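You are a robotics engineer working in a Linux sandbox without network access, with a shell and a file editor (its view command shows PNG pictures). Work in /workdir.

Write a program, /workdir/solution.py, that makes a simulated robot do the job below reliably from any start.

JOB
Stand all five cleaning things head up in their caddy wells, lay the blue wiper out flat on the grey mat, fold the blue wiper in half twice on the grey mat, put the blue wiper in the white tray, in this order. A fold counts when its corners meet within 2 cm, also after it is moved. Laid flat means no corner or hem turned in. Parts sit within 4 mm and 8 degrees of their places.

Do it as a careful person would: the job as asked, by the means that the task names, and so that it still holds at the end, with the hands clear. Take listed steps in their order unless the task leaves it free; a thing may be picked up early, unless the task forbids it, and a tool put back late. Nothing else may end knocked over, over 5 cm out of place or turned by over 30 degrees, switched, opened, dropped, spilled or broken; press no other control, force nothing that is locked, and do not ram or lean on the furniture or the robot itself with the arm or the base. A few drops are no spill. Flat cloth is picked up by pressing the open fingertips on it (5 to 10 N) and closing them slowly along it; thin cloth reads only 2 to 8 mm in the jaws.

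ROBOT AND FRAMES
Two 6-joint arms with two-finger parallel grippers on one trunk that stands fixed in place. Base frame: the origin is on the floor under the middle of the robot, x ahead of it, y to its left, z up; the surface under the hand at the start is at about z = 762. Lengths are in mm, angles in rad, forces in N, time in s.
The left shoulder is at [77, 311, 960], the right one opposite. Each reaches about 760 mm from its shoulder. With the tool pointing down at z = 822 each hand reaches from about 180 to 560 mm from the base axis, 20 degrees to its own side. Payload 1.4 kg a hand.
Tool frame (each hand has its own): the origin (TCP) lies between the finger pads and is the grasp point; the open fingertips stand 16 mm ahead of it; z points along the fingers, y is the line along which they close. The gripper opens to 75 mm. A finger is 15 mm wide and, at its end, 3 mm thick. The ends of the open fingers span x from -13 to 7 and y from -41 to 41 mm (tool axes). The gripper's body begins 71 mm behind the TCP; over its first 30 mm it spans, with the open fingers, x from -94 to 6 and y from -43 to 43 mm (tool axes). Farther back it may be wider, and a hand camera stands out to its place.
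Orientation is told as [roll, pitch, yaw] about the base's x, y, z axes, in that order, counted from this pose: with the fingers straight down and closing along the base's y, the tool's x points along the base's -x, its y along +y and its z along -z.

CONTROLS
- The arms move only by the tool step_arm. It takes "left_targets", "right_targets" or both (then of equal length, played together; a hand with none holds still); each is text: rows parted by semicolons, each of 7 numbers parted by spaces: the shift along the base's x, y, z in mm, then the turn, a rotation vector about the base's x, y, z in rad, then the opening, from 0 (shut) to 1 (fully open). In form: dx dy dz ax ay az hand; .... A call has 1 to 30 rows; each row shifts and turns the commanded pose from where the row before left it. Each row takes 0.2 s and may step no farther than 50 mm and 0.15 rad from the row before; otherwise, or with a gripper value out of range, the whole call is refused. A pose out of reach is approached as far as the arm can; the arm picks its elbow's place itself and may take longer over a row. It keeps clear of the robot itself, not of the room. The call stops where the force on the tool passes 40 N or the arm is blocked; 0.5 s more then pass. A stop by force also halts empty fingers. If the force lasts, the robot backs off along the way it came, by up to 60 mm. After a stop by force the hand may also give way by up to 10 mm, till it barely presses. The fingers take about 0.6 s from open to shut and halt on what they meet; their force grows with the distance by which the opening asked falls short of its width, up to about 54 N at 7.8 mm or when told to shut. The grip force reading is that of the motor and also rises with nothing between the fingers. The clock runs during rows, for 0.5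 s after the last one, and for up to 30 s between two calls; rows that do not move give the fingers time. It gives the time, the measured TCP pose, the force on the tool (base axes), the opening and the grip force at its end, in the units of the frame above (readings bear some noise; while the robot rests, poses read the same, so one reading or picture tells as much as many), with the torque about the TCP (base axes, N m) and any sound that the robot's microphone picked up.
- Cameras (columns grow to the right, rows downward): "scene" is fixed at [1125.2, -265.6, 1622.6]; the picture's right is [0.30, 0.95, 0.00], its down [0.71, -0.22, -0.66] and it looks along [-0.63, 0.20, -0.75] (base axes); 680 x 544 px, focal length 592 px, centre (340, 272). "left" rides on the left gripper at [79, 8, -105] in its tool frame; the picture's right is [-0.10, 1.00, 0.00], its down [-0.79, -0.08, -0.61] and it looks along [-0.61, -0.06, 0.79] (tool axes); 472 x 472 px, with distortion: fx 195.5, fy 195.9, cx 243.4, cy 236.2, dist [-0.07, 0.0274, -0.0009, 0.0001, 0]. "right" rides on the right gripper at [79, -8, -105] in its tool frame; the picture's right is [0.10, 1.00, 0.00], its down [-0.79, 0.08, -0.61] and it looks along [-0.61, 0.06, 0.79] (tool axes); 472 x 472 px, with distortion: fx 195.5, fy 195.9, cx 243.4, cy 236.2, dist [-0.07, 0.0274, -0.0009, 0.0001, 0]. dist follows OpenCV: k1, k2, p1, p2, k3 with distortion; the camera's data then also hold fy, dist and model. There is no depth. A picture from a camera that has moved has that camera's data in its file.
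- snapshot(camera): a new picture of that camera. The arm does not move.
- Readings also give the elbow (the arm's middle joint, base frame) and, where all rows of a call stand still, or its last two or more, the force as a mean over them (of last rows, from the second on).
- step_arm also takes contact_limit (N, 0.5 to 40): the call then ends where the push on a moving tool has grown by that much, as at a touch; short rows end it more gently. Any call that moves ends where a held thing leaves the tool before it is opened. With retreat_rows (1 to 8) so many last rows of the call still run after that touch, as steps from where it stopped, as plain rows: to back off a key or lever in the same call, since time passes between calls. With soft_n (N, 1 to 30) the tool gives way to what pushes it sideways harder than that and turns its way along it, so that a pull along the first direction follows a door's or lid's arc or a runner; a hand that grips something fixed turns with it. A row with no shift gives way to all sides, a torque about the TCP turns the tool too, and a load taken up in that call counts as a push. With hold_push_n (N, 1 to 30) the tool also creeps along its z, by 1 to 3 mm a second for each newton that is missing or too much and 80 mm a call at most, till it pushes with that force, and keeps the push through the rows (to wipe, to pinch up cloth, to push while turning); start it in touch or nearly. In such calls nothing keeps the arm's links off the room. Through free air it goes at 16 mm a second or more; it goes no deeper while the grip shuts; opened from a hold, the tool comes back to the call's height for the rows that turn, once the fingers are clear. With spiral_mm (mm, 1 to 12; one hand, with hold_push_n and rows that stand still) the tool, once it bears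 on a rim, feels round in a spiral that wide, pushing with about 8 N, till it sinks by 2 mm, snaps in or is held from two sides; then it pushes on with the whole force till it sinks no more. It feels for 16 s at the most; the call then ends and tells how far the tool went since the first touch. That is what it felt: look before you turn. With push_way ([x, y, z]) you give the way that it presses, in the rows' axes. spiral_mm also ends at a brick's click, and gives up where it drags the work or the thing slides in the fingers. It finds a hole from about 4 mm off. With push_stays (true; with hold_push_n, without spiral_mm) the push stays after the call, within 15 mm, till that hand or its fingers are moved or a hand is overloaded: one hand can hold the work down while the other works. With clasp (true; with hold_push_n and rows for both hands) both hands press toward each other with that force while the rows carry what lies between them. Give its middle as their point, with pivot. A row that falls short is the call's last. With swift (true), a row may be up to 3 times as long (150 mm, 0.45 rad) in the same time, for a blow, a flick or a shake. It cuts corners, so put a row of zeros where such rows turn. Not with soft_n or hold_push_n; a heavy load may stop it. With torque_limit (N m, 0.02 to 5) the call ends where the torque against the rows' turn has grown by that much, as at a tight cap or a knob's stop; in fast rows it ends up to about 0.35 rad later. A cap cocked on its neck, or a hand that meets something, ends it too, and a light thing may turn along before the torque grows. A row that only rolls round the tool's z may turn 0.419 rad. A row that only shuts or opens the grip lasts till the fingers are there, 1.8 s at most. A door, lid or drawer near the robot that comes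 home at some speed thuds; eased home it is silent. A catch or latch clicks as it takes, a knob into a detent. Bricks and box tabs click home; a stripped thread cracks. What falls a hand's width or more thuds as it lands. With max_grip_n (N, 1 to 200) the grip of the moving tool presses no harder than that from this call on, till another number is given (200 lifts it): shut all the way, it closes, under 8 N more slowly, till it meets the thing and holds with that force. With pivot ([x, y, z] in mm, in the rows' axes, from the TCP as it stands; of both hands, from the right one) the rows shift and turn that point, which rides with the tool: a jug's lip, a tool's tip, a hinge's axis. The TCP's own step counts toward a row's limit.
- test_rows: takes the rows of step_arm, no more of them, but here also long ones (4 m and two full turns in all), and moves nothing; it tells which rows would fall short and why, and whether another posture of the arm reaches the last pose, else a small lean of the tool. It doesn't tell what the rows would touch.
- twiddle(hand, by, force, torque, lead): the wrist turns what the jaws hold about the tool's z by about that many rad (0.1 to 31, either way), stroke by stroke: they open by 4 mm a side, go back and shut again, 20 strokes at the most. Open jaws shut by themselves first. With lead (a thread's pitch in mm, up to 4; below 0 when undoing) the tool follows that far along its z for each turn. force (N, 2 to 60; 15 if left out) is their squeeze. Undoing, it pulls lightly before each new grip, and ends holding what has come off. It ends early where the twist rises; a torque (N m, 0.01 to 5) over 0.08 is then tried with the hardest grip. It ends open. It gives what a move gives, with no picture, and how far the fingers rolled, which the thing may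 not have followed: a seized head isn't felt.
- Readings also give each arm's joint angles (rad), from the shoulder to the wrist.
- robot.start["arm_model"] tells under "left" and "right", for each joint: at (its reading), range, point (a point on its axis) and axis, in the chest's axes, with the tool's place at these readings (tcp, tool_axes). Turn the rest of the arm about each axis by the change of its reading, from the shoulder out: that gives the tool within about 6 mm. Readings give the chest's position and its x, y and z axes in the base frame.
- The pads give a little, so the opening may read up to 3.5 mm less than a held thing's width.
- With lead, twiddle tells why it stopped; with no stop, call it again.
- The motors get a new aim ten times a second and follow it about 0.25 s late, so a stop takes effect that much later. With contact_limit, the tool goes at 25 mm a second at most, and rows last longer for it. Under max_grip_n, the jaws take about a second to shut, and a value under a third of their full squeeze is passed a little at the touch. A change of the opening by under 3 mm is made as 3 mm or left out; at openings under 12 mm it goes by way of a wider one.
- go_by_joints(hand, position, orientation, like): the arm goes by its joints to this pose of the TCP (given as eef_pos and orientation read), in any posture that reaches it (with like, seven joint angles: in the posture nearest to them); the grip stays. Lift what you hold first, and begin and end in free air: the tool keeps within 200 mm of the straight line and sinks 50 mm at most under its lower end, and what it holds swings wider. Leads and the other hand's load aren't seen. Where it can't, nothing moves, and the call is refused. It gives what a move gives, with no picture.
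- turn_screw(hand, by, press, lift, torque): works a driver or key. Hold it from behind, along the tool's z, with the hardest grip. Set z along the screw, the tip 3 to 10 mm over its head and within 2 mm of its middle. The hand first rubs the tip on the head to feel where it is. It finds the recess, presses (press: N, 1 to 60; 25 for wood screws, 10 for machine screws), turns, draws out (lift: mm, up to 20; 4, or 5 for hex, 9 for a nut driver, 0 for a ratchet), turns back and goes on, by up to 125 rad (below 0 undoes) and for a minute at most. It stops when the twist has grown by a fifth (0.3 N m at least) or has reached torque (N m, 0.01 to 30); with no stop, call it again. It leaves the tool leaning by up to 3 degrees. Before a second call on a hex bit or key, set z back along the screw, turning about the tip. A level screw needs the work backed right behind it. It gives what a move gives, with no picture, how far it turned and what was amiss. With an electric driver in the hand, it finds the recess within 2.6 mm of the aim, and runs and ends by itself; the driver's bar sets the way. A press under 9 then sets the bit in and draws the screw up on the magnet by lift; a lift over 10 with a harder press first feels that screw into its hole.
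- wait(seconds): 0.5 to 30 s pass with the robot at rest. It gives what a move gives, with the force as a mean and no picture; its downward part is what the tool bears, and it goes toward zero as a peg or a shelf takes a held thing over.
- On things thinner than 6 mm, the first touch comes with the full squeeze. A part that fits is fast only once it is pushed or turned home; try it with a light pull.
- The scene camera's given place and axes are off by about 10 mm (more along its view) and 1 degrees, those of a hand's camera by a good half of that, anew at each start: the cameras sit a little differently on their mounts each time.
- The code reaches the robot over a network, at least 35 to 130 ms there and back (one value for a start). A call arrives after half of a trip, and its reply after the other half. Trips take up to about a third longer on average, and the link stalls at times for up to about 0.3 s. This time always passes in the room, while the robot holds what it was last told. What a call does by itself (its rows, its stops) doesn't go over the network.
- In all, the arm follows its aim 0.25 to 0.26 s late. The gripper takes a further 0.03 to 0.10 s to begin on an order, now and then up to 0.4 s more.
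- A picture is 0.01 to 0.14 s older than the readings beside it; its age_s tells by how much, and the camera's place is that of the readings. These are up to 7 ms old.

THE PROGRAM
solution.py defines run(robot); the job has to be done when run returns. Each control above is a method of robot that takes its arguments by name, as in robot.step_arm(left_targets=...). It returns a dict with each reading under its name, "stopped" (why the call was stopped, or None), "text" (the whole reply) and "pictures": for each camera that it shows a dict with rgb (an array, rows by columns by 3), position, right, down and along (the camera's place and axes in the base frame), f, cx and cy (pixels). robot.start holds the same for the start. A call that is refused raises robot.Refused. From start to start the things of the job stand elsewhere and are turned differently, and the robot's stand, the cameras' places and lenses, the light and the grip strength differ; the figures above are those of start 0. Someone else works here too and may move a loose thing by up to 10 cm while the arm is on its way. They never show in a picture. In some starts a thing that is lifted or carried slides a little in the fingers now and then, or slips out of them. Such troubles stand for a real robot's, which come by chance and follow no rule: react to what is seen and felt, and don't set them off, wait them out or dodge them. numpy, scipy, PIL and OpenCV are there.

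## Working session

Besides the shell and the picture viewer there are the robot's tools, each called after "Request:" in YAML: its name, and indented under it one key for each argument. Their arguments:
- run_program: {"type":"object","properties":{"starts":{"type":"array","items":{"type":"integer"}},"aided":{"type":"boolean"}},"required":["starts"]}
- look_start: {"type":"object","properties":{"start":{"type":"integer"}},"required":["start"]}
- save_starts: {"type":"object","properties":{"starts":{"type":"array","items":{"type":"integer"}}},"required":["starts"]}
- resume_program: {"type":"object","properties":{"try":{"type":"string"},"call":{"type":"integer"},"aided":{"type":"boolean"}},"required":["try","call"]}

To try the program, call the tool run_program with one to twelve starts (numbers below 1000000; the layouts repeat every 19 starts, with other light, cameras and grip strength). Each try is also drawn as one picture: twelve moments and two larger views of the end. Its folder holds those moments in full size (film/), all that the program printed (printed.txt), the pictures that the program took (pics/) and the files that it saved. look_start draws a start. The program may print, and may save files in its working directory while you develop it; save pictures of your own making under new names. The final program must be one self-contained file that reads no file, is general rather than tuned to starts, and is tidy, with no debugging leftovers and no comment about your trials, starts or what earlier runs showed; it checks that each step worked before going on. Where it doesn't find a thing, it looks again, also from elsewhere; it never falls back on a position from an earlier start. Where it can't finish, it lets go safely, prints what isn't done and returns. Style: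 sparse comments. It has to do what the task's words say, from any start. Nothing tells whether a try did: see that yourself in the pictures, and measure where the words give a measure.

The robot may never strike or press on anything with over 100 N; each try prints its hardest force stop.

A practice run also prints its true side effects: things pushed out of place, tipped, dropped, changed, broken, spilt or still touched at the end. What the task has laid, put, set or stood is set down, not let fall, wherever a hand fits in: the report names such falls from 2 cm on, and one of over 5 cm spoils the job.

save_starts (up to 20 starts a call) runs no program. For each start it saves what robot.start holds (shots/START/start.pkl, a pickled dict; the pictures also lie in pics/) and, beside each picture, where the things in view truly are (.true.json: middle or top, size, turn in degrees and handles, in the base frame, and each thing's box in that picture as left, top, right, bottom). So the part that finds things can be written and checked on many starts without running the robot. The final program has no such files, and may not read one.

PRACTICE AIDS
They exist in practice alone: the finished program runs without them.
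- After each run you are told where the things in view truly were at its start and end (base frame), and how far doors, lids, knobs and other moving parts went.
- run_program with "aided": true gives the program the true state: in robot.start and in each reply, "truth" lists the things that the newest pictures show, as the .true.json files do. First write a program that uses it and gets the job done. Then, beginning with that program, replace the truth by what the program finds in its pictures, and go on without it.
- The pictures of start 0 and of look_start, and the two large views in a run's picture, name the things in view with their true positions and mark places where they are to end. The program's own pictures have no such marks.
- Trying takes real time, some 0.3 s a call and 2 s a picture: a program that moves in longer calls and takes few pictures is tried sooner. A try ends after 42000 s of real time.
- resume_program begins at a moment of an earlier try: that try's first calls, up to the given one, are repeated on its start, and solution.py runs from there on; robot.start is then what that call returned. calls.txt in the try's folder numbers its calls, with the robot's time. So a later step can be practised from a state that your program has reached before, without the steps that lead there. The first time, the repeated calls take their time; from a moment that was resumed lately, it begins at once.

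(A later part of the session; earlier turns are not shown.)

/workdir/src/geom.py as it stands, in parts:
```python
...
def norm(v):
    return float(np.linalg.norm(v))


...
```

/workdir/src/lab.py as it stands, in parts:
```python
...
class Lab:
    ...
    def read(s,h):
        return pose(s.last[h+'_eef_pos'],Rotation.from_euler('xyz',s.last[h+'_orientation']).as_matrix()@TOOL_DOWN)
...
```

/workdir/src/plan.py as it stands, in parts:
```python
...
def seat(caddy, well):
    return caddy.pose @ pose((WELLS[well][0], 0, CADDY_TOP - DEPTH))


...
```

```bash
cd /workdir && cat > flat.py <<'EOF'
# last fully spread scene picture of each try, seen from above
import sys,glob,json,cv2,numpy as np
run=sys.argv[1]; tiles=[]
for d in sorted(glob.glob('runs/%s_start*'%run)):
    rows=[]
    for f in sorted(glob.glob(d+'/pics/*_scene.png')):
        j=json.load(open(f[:-3]+'json')); im=cv2.imread(f)
        xs,ys=np.meshgrid(np.arange(760,160,-1.),np.arange(350,-350,-1.),indexing='ij')
        P=np.dstack([xs,ys,xs*0+763])-j['position']
        z=P@j['along']; u=j['f']*(P@j['right'])/z+j['cx']; v=j['f']*(P@j['down'])/z+j['cy']
        top=cv2.remap(im,np.float32(u),np.float32(v),cv2.INTER_CUBIC)
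        b,g,r=[top[...,k].astype(float)+1 for k in range(3)]
        m=((b/r>1.35)&(b/g>1.08)&(b>70)).astype(np.uint8)
        n,l,st,c=cv2.connectedComponentsWithStats(m)
        if n<2: continue
        k=1+st[1:,4].argmax(); rows.append((st[k,4],f,top,c[k]))
    big=max(r[0] for r in rows); a,f,top,c=[r for r in rows if r[0]>0.85*big][-1]
    t=cv2.getRectSubPix(top,(460,460),tuple(c)); t=cv2.resize(t,(400,400),interpolation=cv2.INTER_AREA)
    cv2.putText(t,d[-4:]+' #'+f.split('/')[-1][:3]+' %d'%(a//100),(4,16),0,0.55,(0,255,255),1); tiles.append(t)
while len(tiles)%4: tiles.append(tiles[0]*0)
cv2.imwrite('v/a.png',np.vstack([np.hstack(tiles[i:i+4]) for i in range(0,len(tiles),4)]))
EOF
python3 flat.py 156
cat > seat.py <<'EOF'
import numpy as np,itertools
def rep(s,c,things,cor):
    u=np.array([np.cos(np.radians(c[2])),np.sin(np.radians(c[2]))])
    e=[np.linalg.norm(np.array(t)-c[:2]-w*u) for t,w in zip(things,(-76,-24,14,48,86))]
    print(s,'seat off',np.round(e,1),'corners',round(max(np.linalg.norm(np.subtract(a,b)) for a,b in itertools.combinations(cor,2)),1))
EOF
python3 - <<'EOF'
exec(open('/workdir/seat.py').read())
rep(1012,(609,359,115),[(641,291),(618,337),(603,371),(589,402),(572,436)],[[723,-260,765],[718,-260,768],[719,-255,766],[727,-258,766]])
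rep(1013,(581,329,81),[(568,253),(578,305),(583,343),(589,376),(596,413)],[[624,-239,765],[624,-238,766],[623,-233,766],[620,-241,767]])
rep(1014,(526,470,-147),[(588,512),(546,483),(514,464),(486,445),(454,424)],[[668,-128,765],[670,-128,765],[673,-128,766],[672,-131,767]])
rep(1015,(609,397,-58),[(568,461),(597,417),(616,385),(635,357),(656,324)],[[696,-202,765],[697,-201,766],[702,-203,766],[698,-206,767]])
rep(1016,(578,476,77),[(561,401),(573,453),(582,489),(588,523),(598,560)],[[673,-171,768],[676,-170,769],[676,-171,772],[674,-167,768]])
rep(1017,(654,266,92),[(656,192),(654,243),(653,281),(653,315),(652,354)],[[681,-251,770],[671,-246,765],[675,-256,767],[680,-246,765]])
rep(1018,(491,382,67),[(461,313),(481,361),(497,395),(509,426),(524,461)],[[699,-253,765],[700,-251,766],[703,-252,766],[699,-255,771]])
rep(1019,(522,306,12),[(447,290),(500,300),(536,308),(570,316),(607,324)],[[643,-193,766],[639,-192,765],[631,-188,766],[632,-191,765]])
rep(1020,(654,315,-64),[(620,384),(644,338),(661,303),(676,272),(691,238)],[[776,-268,765],[777,-265,766],[772,-268,767],[771,-267,771]])
rep(1021,(555,334,179),[(630,331),(578,334),(540,335),(506,335),(468,336)],[[643,-203,767],[642,-205,768],[641,-204,765],[643,-203,766]])
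rep(1022,(609,390,126),[(654,329),(623,370),(601,401),(582,429),(559,459)],[[740,-168,767],[739,-166,766],[737,-165,765],[737,-170,769]])
rep(1023,(650,263,-40),[(590,312),(632,279),(660,255),(686,232),(716,208)],[[728,-360,766],[733,-360,765],[731,-358,765],[727,-361,768]])
EOF
```

```text
1012 seat off [0.9 1.2 0.7 0.6 1.1] corners 9.4
1013 seat off [1.5 0.8 0.3 0.6 1.8] corners 8.6
1014 seat off [1.8 0.1 1.6 1.2 0.8] corners 5.4
1015 seat off [0.9 0.8 0.4 0.9 1.4] corners 6.2
1016 seat off [1.  0.6 1.1 0.8 0.7] corners 6.0
1017 seat off [2.1 1.3 1.1 1.2 2.3] corners 12.2
1018 seat off [1.  1.3 0.5 0.8 0.6] corners 7.1
1019 seat off [0.7 1.8 1.  1.  0.9] corners 13.0
1020 seat off [1.  1.5 1.  1.  0.8] corners 8.1
1021 seat off [1.9 1.1 1.3 1.  1.1] corners 3.3
1022 seat off [0.6 0.6 0.4 1.2 0.8] corners 6.4
1023 seat off [1.8 0.7 1.2 0.8 0.3] corners 6.8
```

View /workdir/v/a.png

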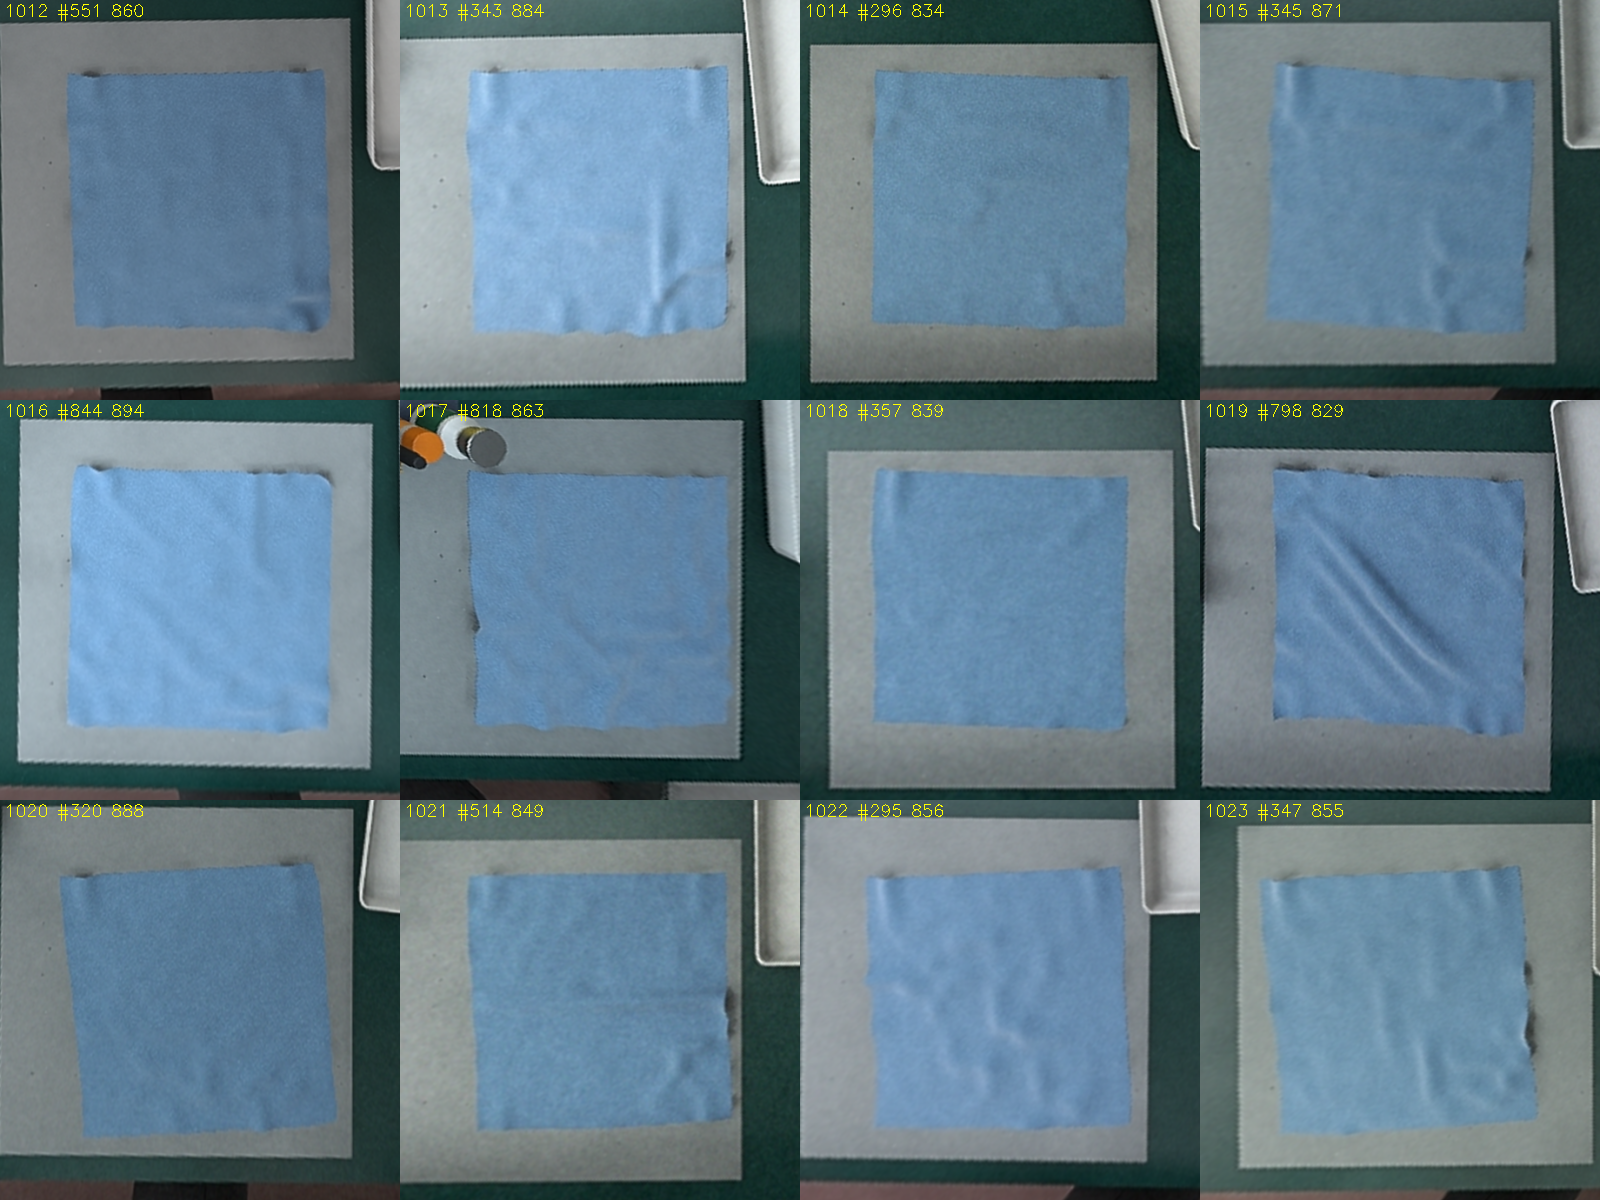

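```bash
cd /workdir && ls runs/156_start1016/pics | tail -22 | tr '\n' ' '; cat pv.py; python3 pv.py 4 400 156_1016:835-867; sed -n 785,925p solution.py
```

```text
856_left.json 856_left.png 873_scene.json 873_scene.png 882_scene.json 882_scene.png 886_scene.json 886_scene.png 889_left.json 889_left.png 896_scene.json 896_scene.png 899_right.json 899_right.png 901_scene.json 901_scene.png 911_scene.json 911_scene.png 916_scene.json 916_scene.png 919_right.json 919_right.png # pv.py ncols size 145_1007:80,82,92-146 : the program's pictures of an unaided run
import sys,glob,cv2,numpy as np
nc,size=int(sys.argv[1]),int(sys.argv[2]); ims=[]
for a in sys.argv[3:]:
    r,ns=a.split(':'); d='runs/'+r.replace('_','_start')
    for part in ns.split(','):
        lo,hi=(list(map(int,part.split('-')))*2)[:2]
        for f in sorted(glob.glob(d+'/pics/*.png'),key=lambda f:int(f.split('/')[-1].split('_')[0])):
            n=int(f.split('/')[-1].split('_')[0])
            if lo<=n<=hi:
                im=cv2.imread(f); h,w=im.shape[:2]; im=cv2.resize(im[:,w-h:],(size,size),interpolation=cv2.INTER_AREA)
                im=np.uint8(255*(im/255)**0.75); cv2.putText(im,'%s:%d'%(r[4:],n),(3,14),0,0.5,(0,255,255),1); ims.append(im)
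ims+=[ims[0]*0]*(-len(ims)%nc)
cv2.imwrite('v/a.png',np.vstack([np.hstack(ims[i:i+nc]) for i in range(0,len(ims),nc)]))

    def note(self, reply):
        self.reply = reply
        for arm in self.arms.values():
            arm.take(reply)

    def wait(self, seconds):
        self.note(self.robot.wait(seconds=seconds))

    def play(self, paths, openings=None, **options):
        """Plays one row for each true pose; False if the robot stopped or fell short."""
        count = max(len(path) for path in paths.values())
        commands, grips = {}, {}
        for arm, path in paths.items():
            path = np.array(list(path) + [path[-1]] * (count - len(path)))
            joints = arm.joints_for(path)
            if (arm.chain.margin(joints, 0) < min(0, arm.chain.margin(arm.joints, 0)) - 0.03).any():
                raise Trouble(f"a move lies beyond the {arm.side} arm's reach")
            commands[arm] = arm.chain.forward(joints)
            grips[arm] = np.broadcast_to((openings or {}).get(arm, arm.opening), count)
        rows = {arm: [] for arm in paths}
        for k in range(count):
            before = {arm: commands[arm][k - 1] if k else arm.command for arm in paths}
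            parts = max(steps_for(before[arm], commands[arm][k], 49) for arm in paths)
            for arm in paths:
                twist = twist_between(before[arm], commands[arm][k]) / parts
                twist[np.abs(twist) < vec(*[0.02] * 3, *[1e-4] * 3)] = 0
                rows[arm] += [np.r_[twist, grips[arm][k]]] * parts
        for first in range(0, len(rows[arm]), 30):
            batch = {arm: rows[arm][first:first + 30] for arm in paths}
            text = {arm.side + "_targets": ";".join(" ".join(f"{v:.5f}" for v in row) for row in batch[arm]) for arm in paths}
            self.note(self.robot.step_arm(**text, **options))
            if not self.follow(batch):
                return False
        return True

    def follow(self, batch):
        """Keeps track of the commanded poses through the rows that were played; tells whether all were."""
        stopped = bool(self.reply["stopped"])
        shorts = {arm: short for arm in batch
                  if (short := re.search(arm.side + r" hand out of reach.*?row (\d+):.*?short by ([\d.]+)", self.reply["text"]))}
        played = min((int(short[1]) for short in shorts.values()), default=None)
        for arm, rows in batch.items():
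            for row in rows[:played]:
                arm.command, arm.opening = nudged(arm.command, row[:6]), row[6]
            if arm in shorts:
                arm.command = nudged(arm.command, -row[:6] * min(1, float(shorts[arm][2]) / max(norm(row[:3]), 1)))
            if stopped:
                arm.command = arm.reading
            if stopped and rows[0][6] != rows[-1][6]:
                arm.opening = min(1.0, arm.gap / 75)
            arm.adrift |= stopped or arm in shorts
        return not (stopped or shorts)

    def anchor(self, arm):
        """After a stop the commanded pose is known only roughly; this sets it anew."""
        if arm.adrift:
            angles = Rotation.from_matrix(arm.command[:3, :3] @ TOOL_DOWN).as_euler("xyz")
            with suppress(self.robot.Refused):
                self.note(self.robot.go_by_joints(hand=arm.side, position=arm.command[:3, 3].tolist(), orientation=angles.tolist(),
                                                  like=list(self.reply[arm.side + "_joint angles"])))
                arm.adrift = bool(self.reply["stopped"])

    def plan(self, goals, speed, starts=None):
        """Straight moves, together, through one pose or a list of poses for each arm."""
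        stops = {arm: [starts[arm] if starts else arm.aim, *np.reshape(goal, (-1, 4, 4))] for arm, goal in goals.items()}
        paths = {arm: [] for arm in goals}
        for k in range(1, len(next(iter(stops.values())))):
            count = max(steps_for(way[k - 1], way[k], speed) for way in stops.values())
            for arm, way in stops.items():
                paths[arm] += between(way[k - 1], way[k], count)
        return paths

    def move(self, goals, speed, **options):
        return self.play(self.plan(goals, speed), **options)

    def clearance(self, paths, gap=None, skip=()):
        """For each row, the least distance of the moving arms from the things, the trunk and each other."""
        solids = [body for name, body in self.solids.items() if name not in skip]
        balls = {arm: arm.balls(paths[arm], gap) if arm in paths else arm.balls([arm.aim]) for arm in self.arms.values()}
        return np.min([apart(*balls.values()) - 10] + [room(balls[arm], solids) for arm in paths], 0)

    def allows(self, paths, margin=6, **options):
        return all(arm.reaches(path, 0.02).all() for arm, path in paths.items()) and self.clearance(paths, **options).min() > margin

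    def travel(self, arm, goal, opening=None):
        """Swings the arm to a pose, over or round what is in the way."""
        if arm.tip[2] < TABLE + 35:
            self.play({arm: leaned(arm, between(arm.aim, shifted(arm.aim, 60 * Z), 3))})
        start, gap = arm.aim, max(arm.gap, 75 * (opening or 0))
        lowest = lambda path: np.min((lambda centres, radii: centres[..., 2] - radii)(*arm.balls(path, gap)), -1)
        floor = min(TABLE + 80, lowest([start, goal]).min() - 3)
        ends = self.clearance({arm: [start, goal]}, gap)
        if ends[1] < -4:
            raise Trouble(f"there is no room for the {arm.side} arm")
        raised = lambda T, z, aside=0: leaned(arm, shifted(T, vec(0, aside * arm.sign, max(0, z - T[2, 3]))))[0]
        ways = [[]] + [[raised(start, z, aside), raised(goal, z, aside)] for aside in (0, 70) for z in (860, 920, 980, 1040)]
        ways += [[raised(start, z), self.rests[arm], raised(goal, z)] for z in (920, 1020)]
        for margin in (min(25, ends.min() - 3), min(8, ends.min() - 5)):
            for way in ways:
                stops = [start, *way, goal]
                path = np.concatenate([self.joint_path(arm, a, b) for a, b in zip(stops, stops[1:])])
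                if self.allows({arm: path}, margin, gap=gap) and lowest(path).min() > floor:
                    finished = self.play({arm: path}, None if opening is None else {arm: opening})
                    if finished or not self.reply["stopped"] and norm(arm.tip - tip_of(goal)) < 20:
                        return self.anchor(arm)
                    raise Trouble(f"the {arm.side} arm was stopped on its way")
        raise Trouble(f"there is no free way for the {arm.side} arm")

    def settle(self, goals, within=1.2, tries=3):
        """Aims beyond the goals by what the joints' friction holds the tools back."""
        for _ in range(tries):
            misses = {arm: level(tip_of(goal) - arm.tip) for arm, goal in goals.items()}
            aims = {arm: [shifted(arm.aim, miss)] for arm, miss in misses.items()
                    if within < norm(miss) < 15 and arm.reaches(shifted(arm.aim, miss), -0.025)}
            if not aims:
                break
            self.play(aims)

    def joint_path(self, arm, start, goal, speed=42):
        first, last = arm.joints_for(np.array([start, goal]))
        rough = arm.tool_at(np.linspace(first, last, 7))
        count = max(steps_for(a, b, speed / 6) for a, b in zip(rough, rough[1:]))
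        return arm.tool_at(np.linspace(first, last, count + 1)[1:])

    def grip(self, openings, rows=1, **options):
        still = {arm: [arm.aim] * rows for arm in openings}
        ramps = {arm: np.linspace(arm.opening, value, rows + 1)[1:] for arm, value in openings.items()}
        return self.play(still, ramps, **options)

    def look(self, camera):
        picture = self.robot.snapshot(camera=camera)["pictures"][camera]
        view = View(picture, self.gains[camera])
        view.name = camera
        if camera in self.arms:
            arm = self.arms[camera]
            view.pose = arm.pose @ arm.true_mount()
            for corners in (PALM, finger_corners(arm.gap, -1), finger_corners(arm.gap, 1)):
                view.cover(apply(arm.pose, corners))
        elif self.scene_pose is not None:
            view.pose = self.scene_pose
```

View /workdir/v/a.png

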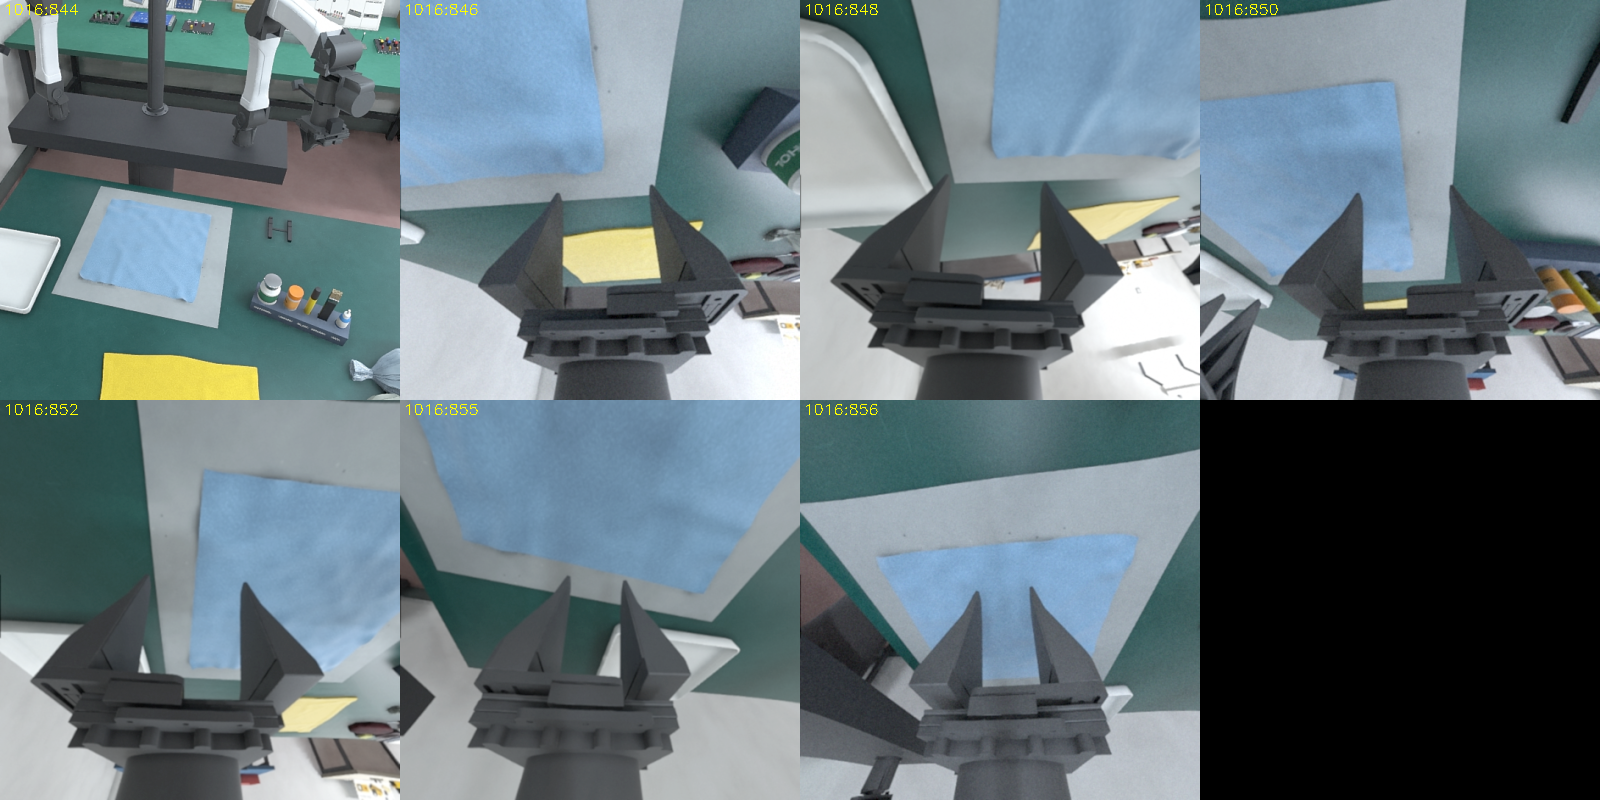

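```bash
cd /workdir && for s in 1018 1023; do echo == $s; ls runs/156_start$s/pics/*.png | sed 's/.*\///; s/_\(.\).*/\1/' | head -75 | tr '\n' ' '; echo; grep -n go_by runs/156_start$s/calls.txt | head -5; done
```

```text
== 1018
000l 000r 000s 001s 002s 006r 010r 014r 018r 021r 025r 029r 032r 037l 041l 045l 049l 052l 056l 060l 063l 066s 068l 071l 073l 075l 077s 080l 082l 092l 094l 110l 112l 121l 123l 140l 142l 151l 153l 165l 167l 169l 171l 172s 174l 176l 190l 193l 195l 197l 198s 200l 202l 211l 213l 229l 231l 239l 241l 255l 257l 266l 268l 282l 284l 286l 288l 289s 291s 293r 307l 310l 313l 334s 337r 
162:162 260.2 s go_by_joints
== 1023
000l 000r 000s 001s 002s 006r 010r 014r 018r 021r 025r 029r 032r 037l 041l 045l 049l 052l 056l 060l 063l 066s 068l 071l 073l 075l 077s 080l 082l 092l 094l 111l 113l 122l 124l 141l 143l 157l 159l 161l 164l 165s 167l 169l 178l 180l 195l 197l 206l 208l 222l 224l 234l 236l 251l 253l 255l 257l 258s 260s 262r 274l 277l 280l 301s 304r 305l 325s 327r 329l 331r 333l 347s 349r 351l 
130:130 224.2 s go_by_joints
```

```bash
cd /workdir && python3 pv.py 4 380 156_1018:151,153,165,172 156_1023:141,143,157,165; sed -n 146,166p runs/156_start1018/calls.txt | tr '\n' ';'
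```

```text
146 235.1 s snapshot;147 239.4 s step_arm;148 239.5 s snapshot;149 241.1 s step_arm;150 241.2 s snapshot;151 242.6 s step_arm;152 243.8 s step_arm;153 244.8 s step_arm;154 245.5 s step_arm;155 247.2 s step_arm;156 249.0 s step_arm;157 252.1 s step_arm;158 252.9 s step_arm;159 253.9 s step_arm;160 255.7 s step_arm;161 259.5 s step_arm;162 260.2 s go_by_joints;163 260.3 s snapshot;164 262.5 s step_arm;165 262.6 s snapshot;166 264.8 s step_arm;
```

View /workdir/v/a.png

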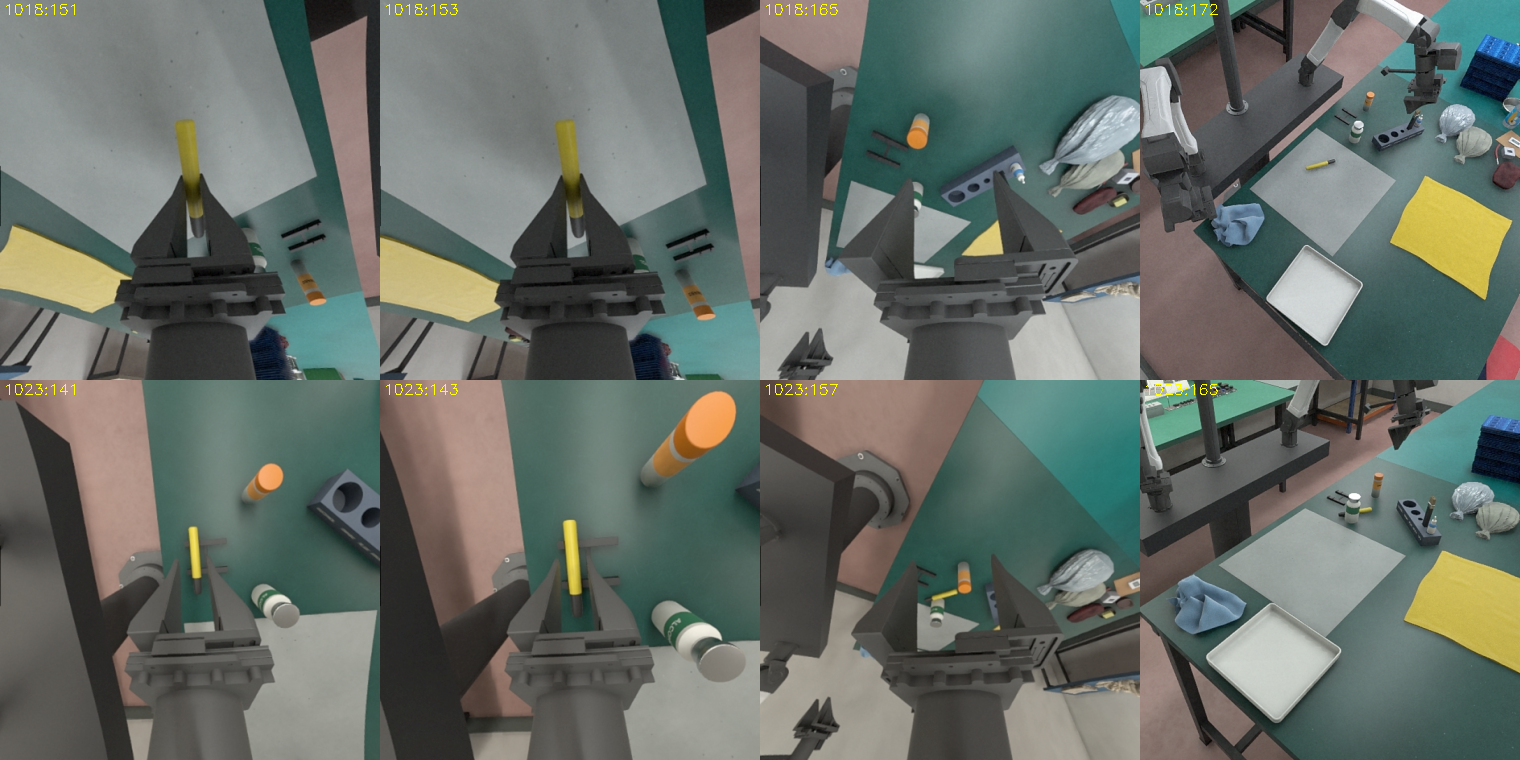

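```bash
cd /workdir && python3 pv.py 4 380 156_1018:174,176,193,198; cmp solution.py old/final_156.py && echo same
```

```text
same
```

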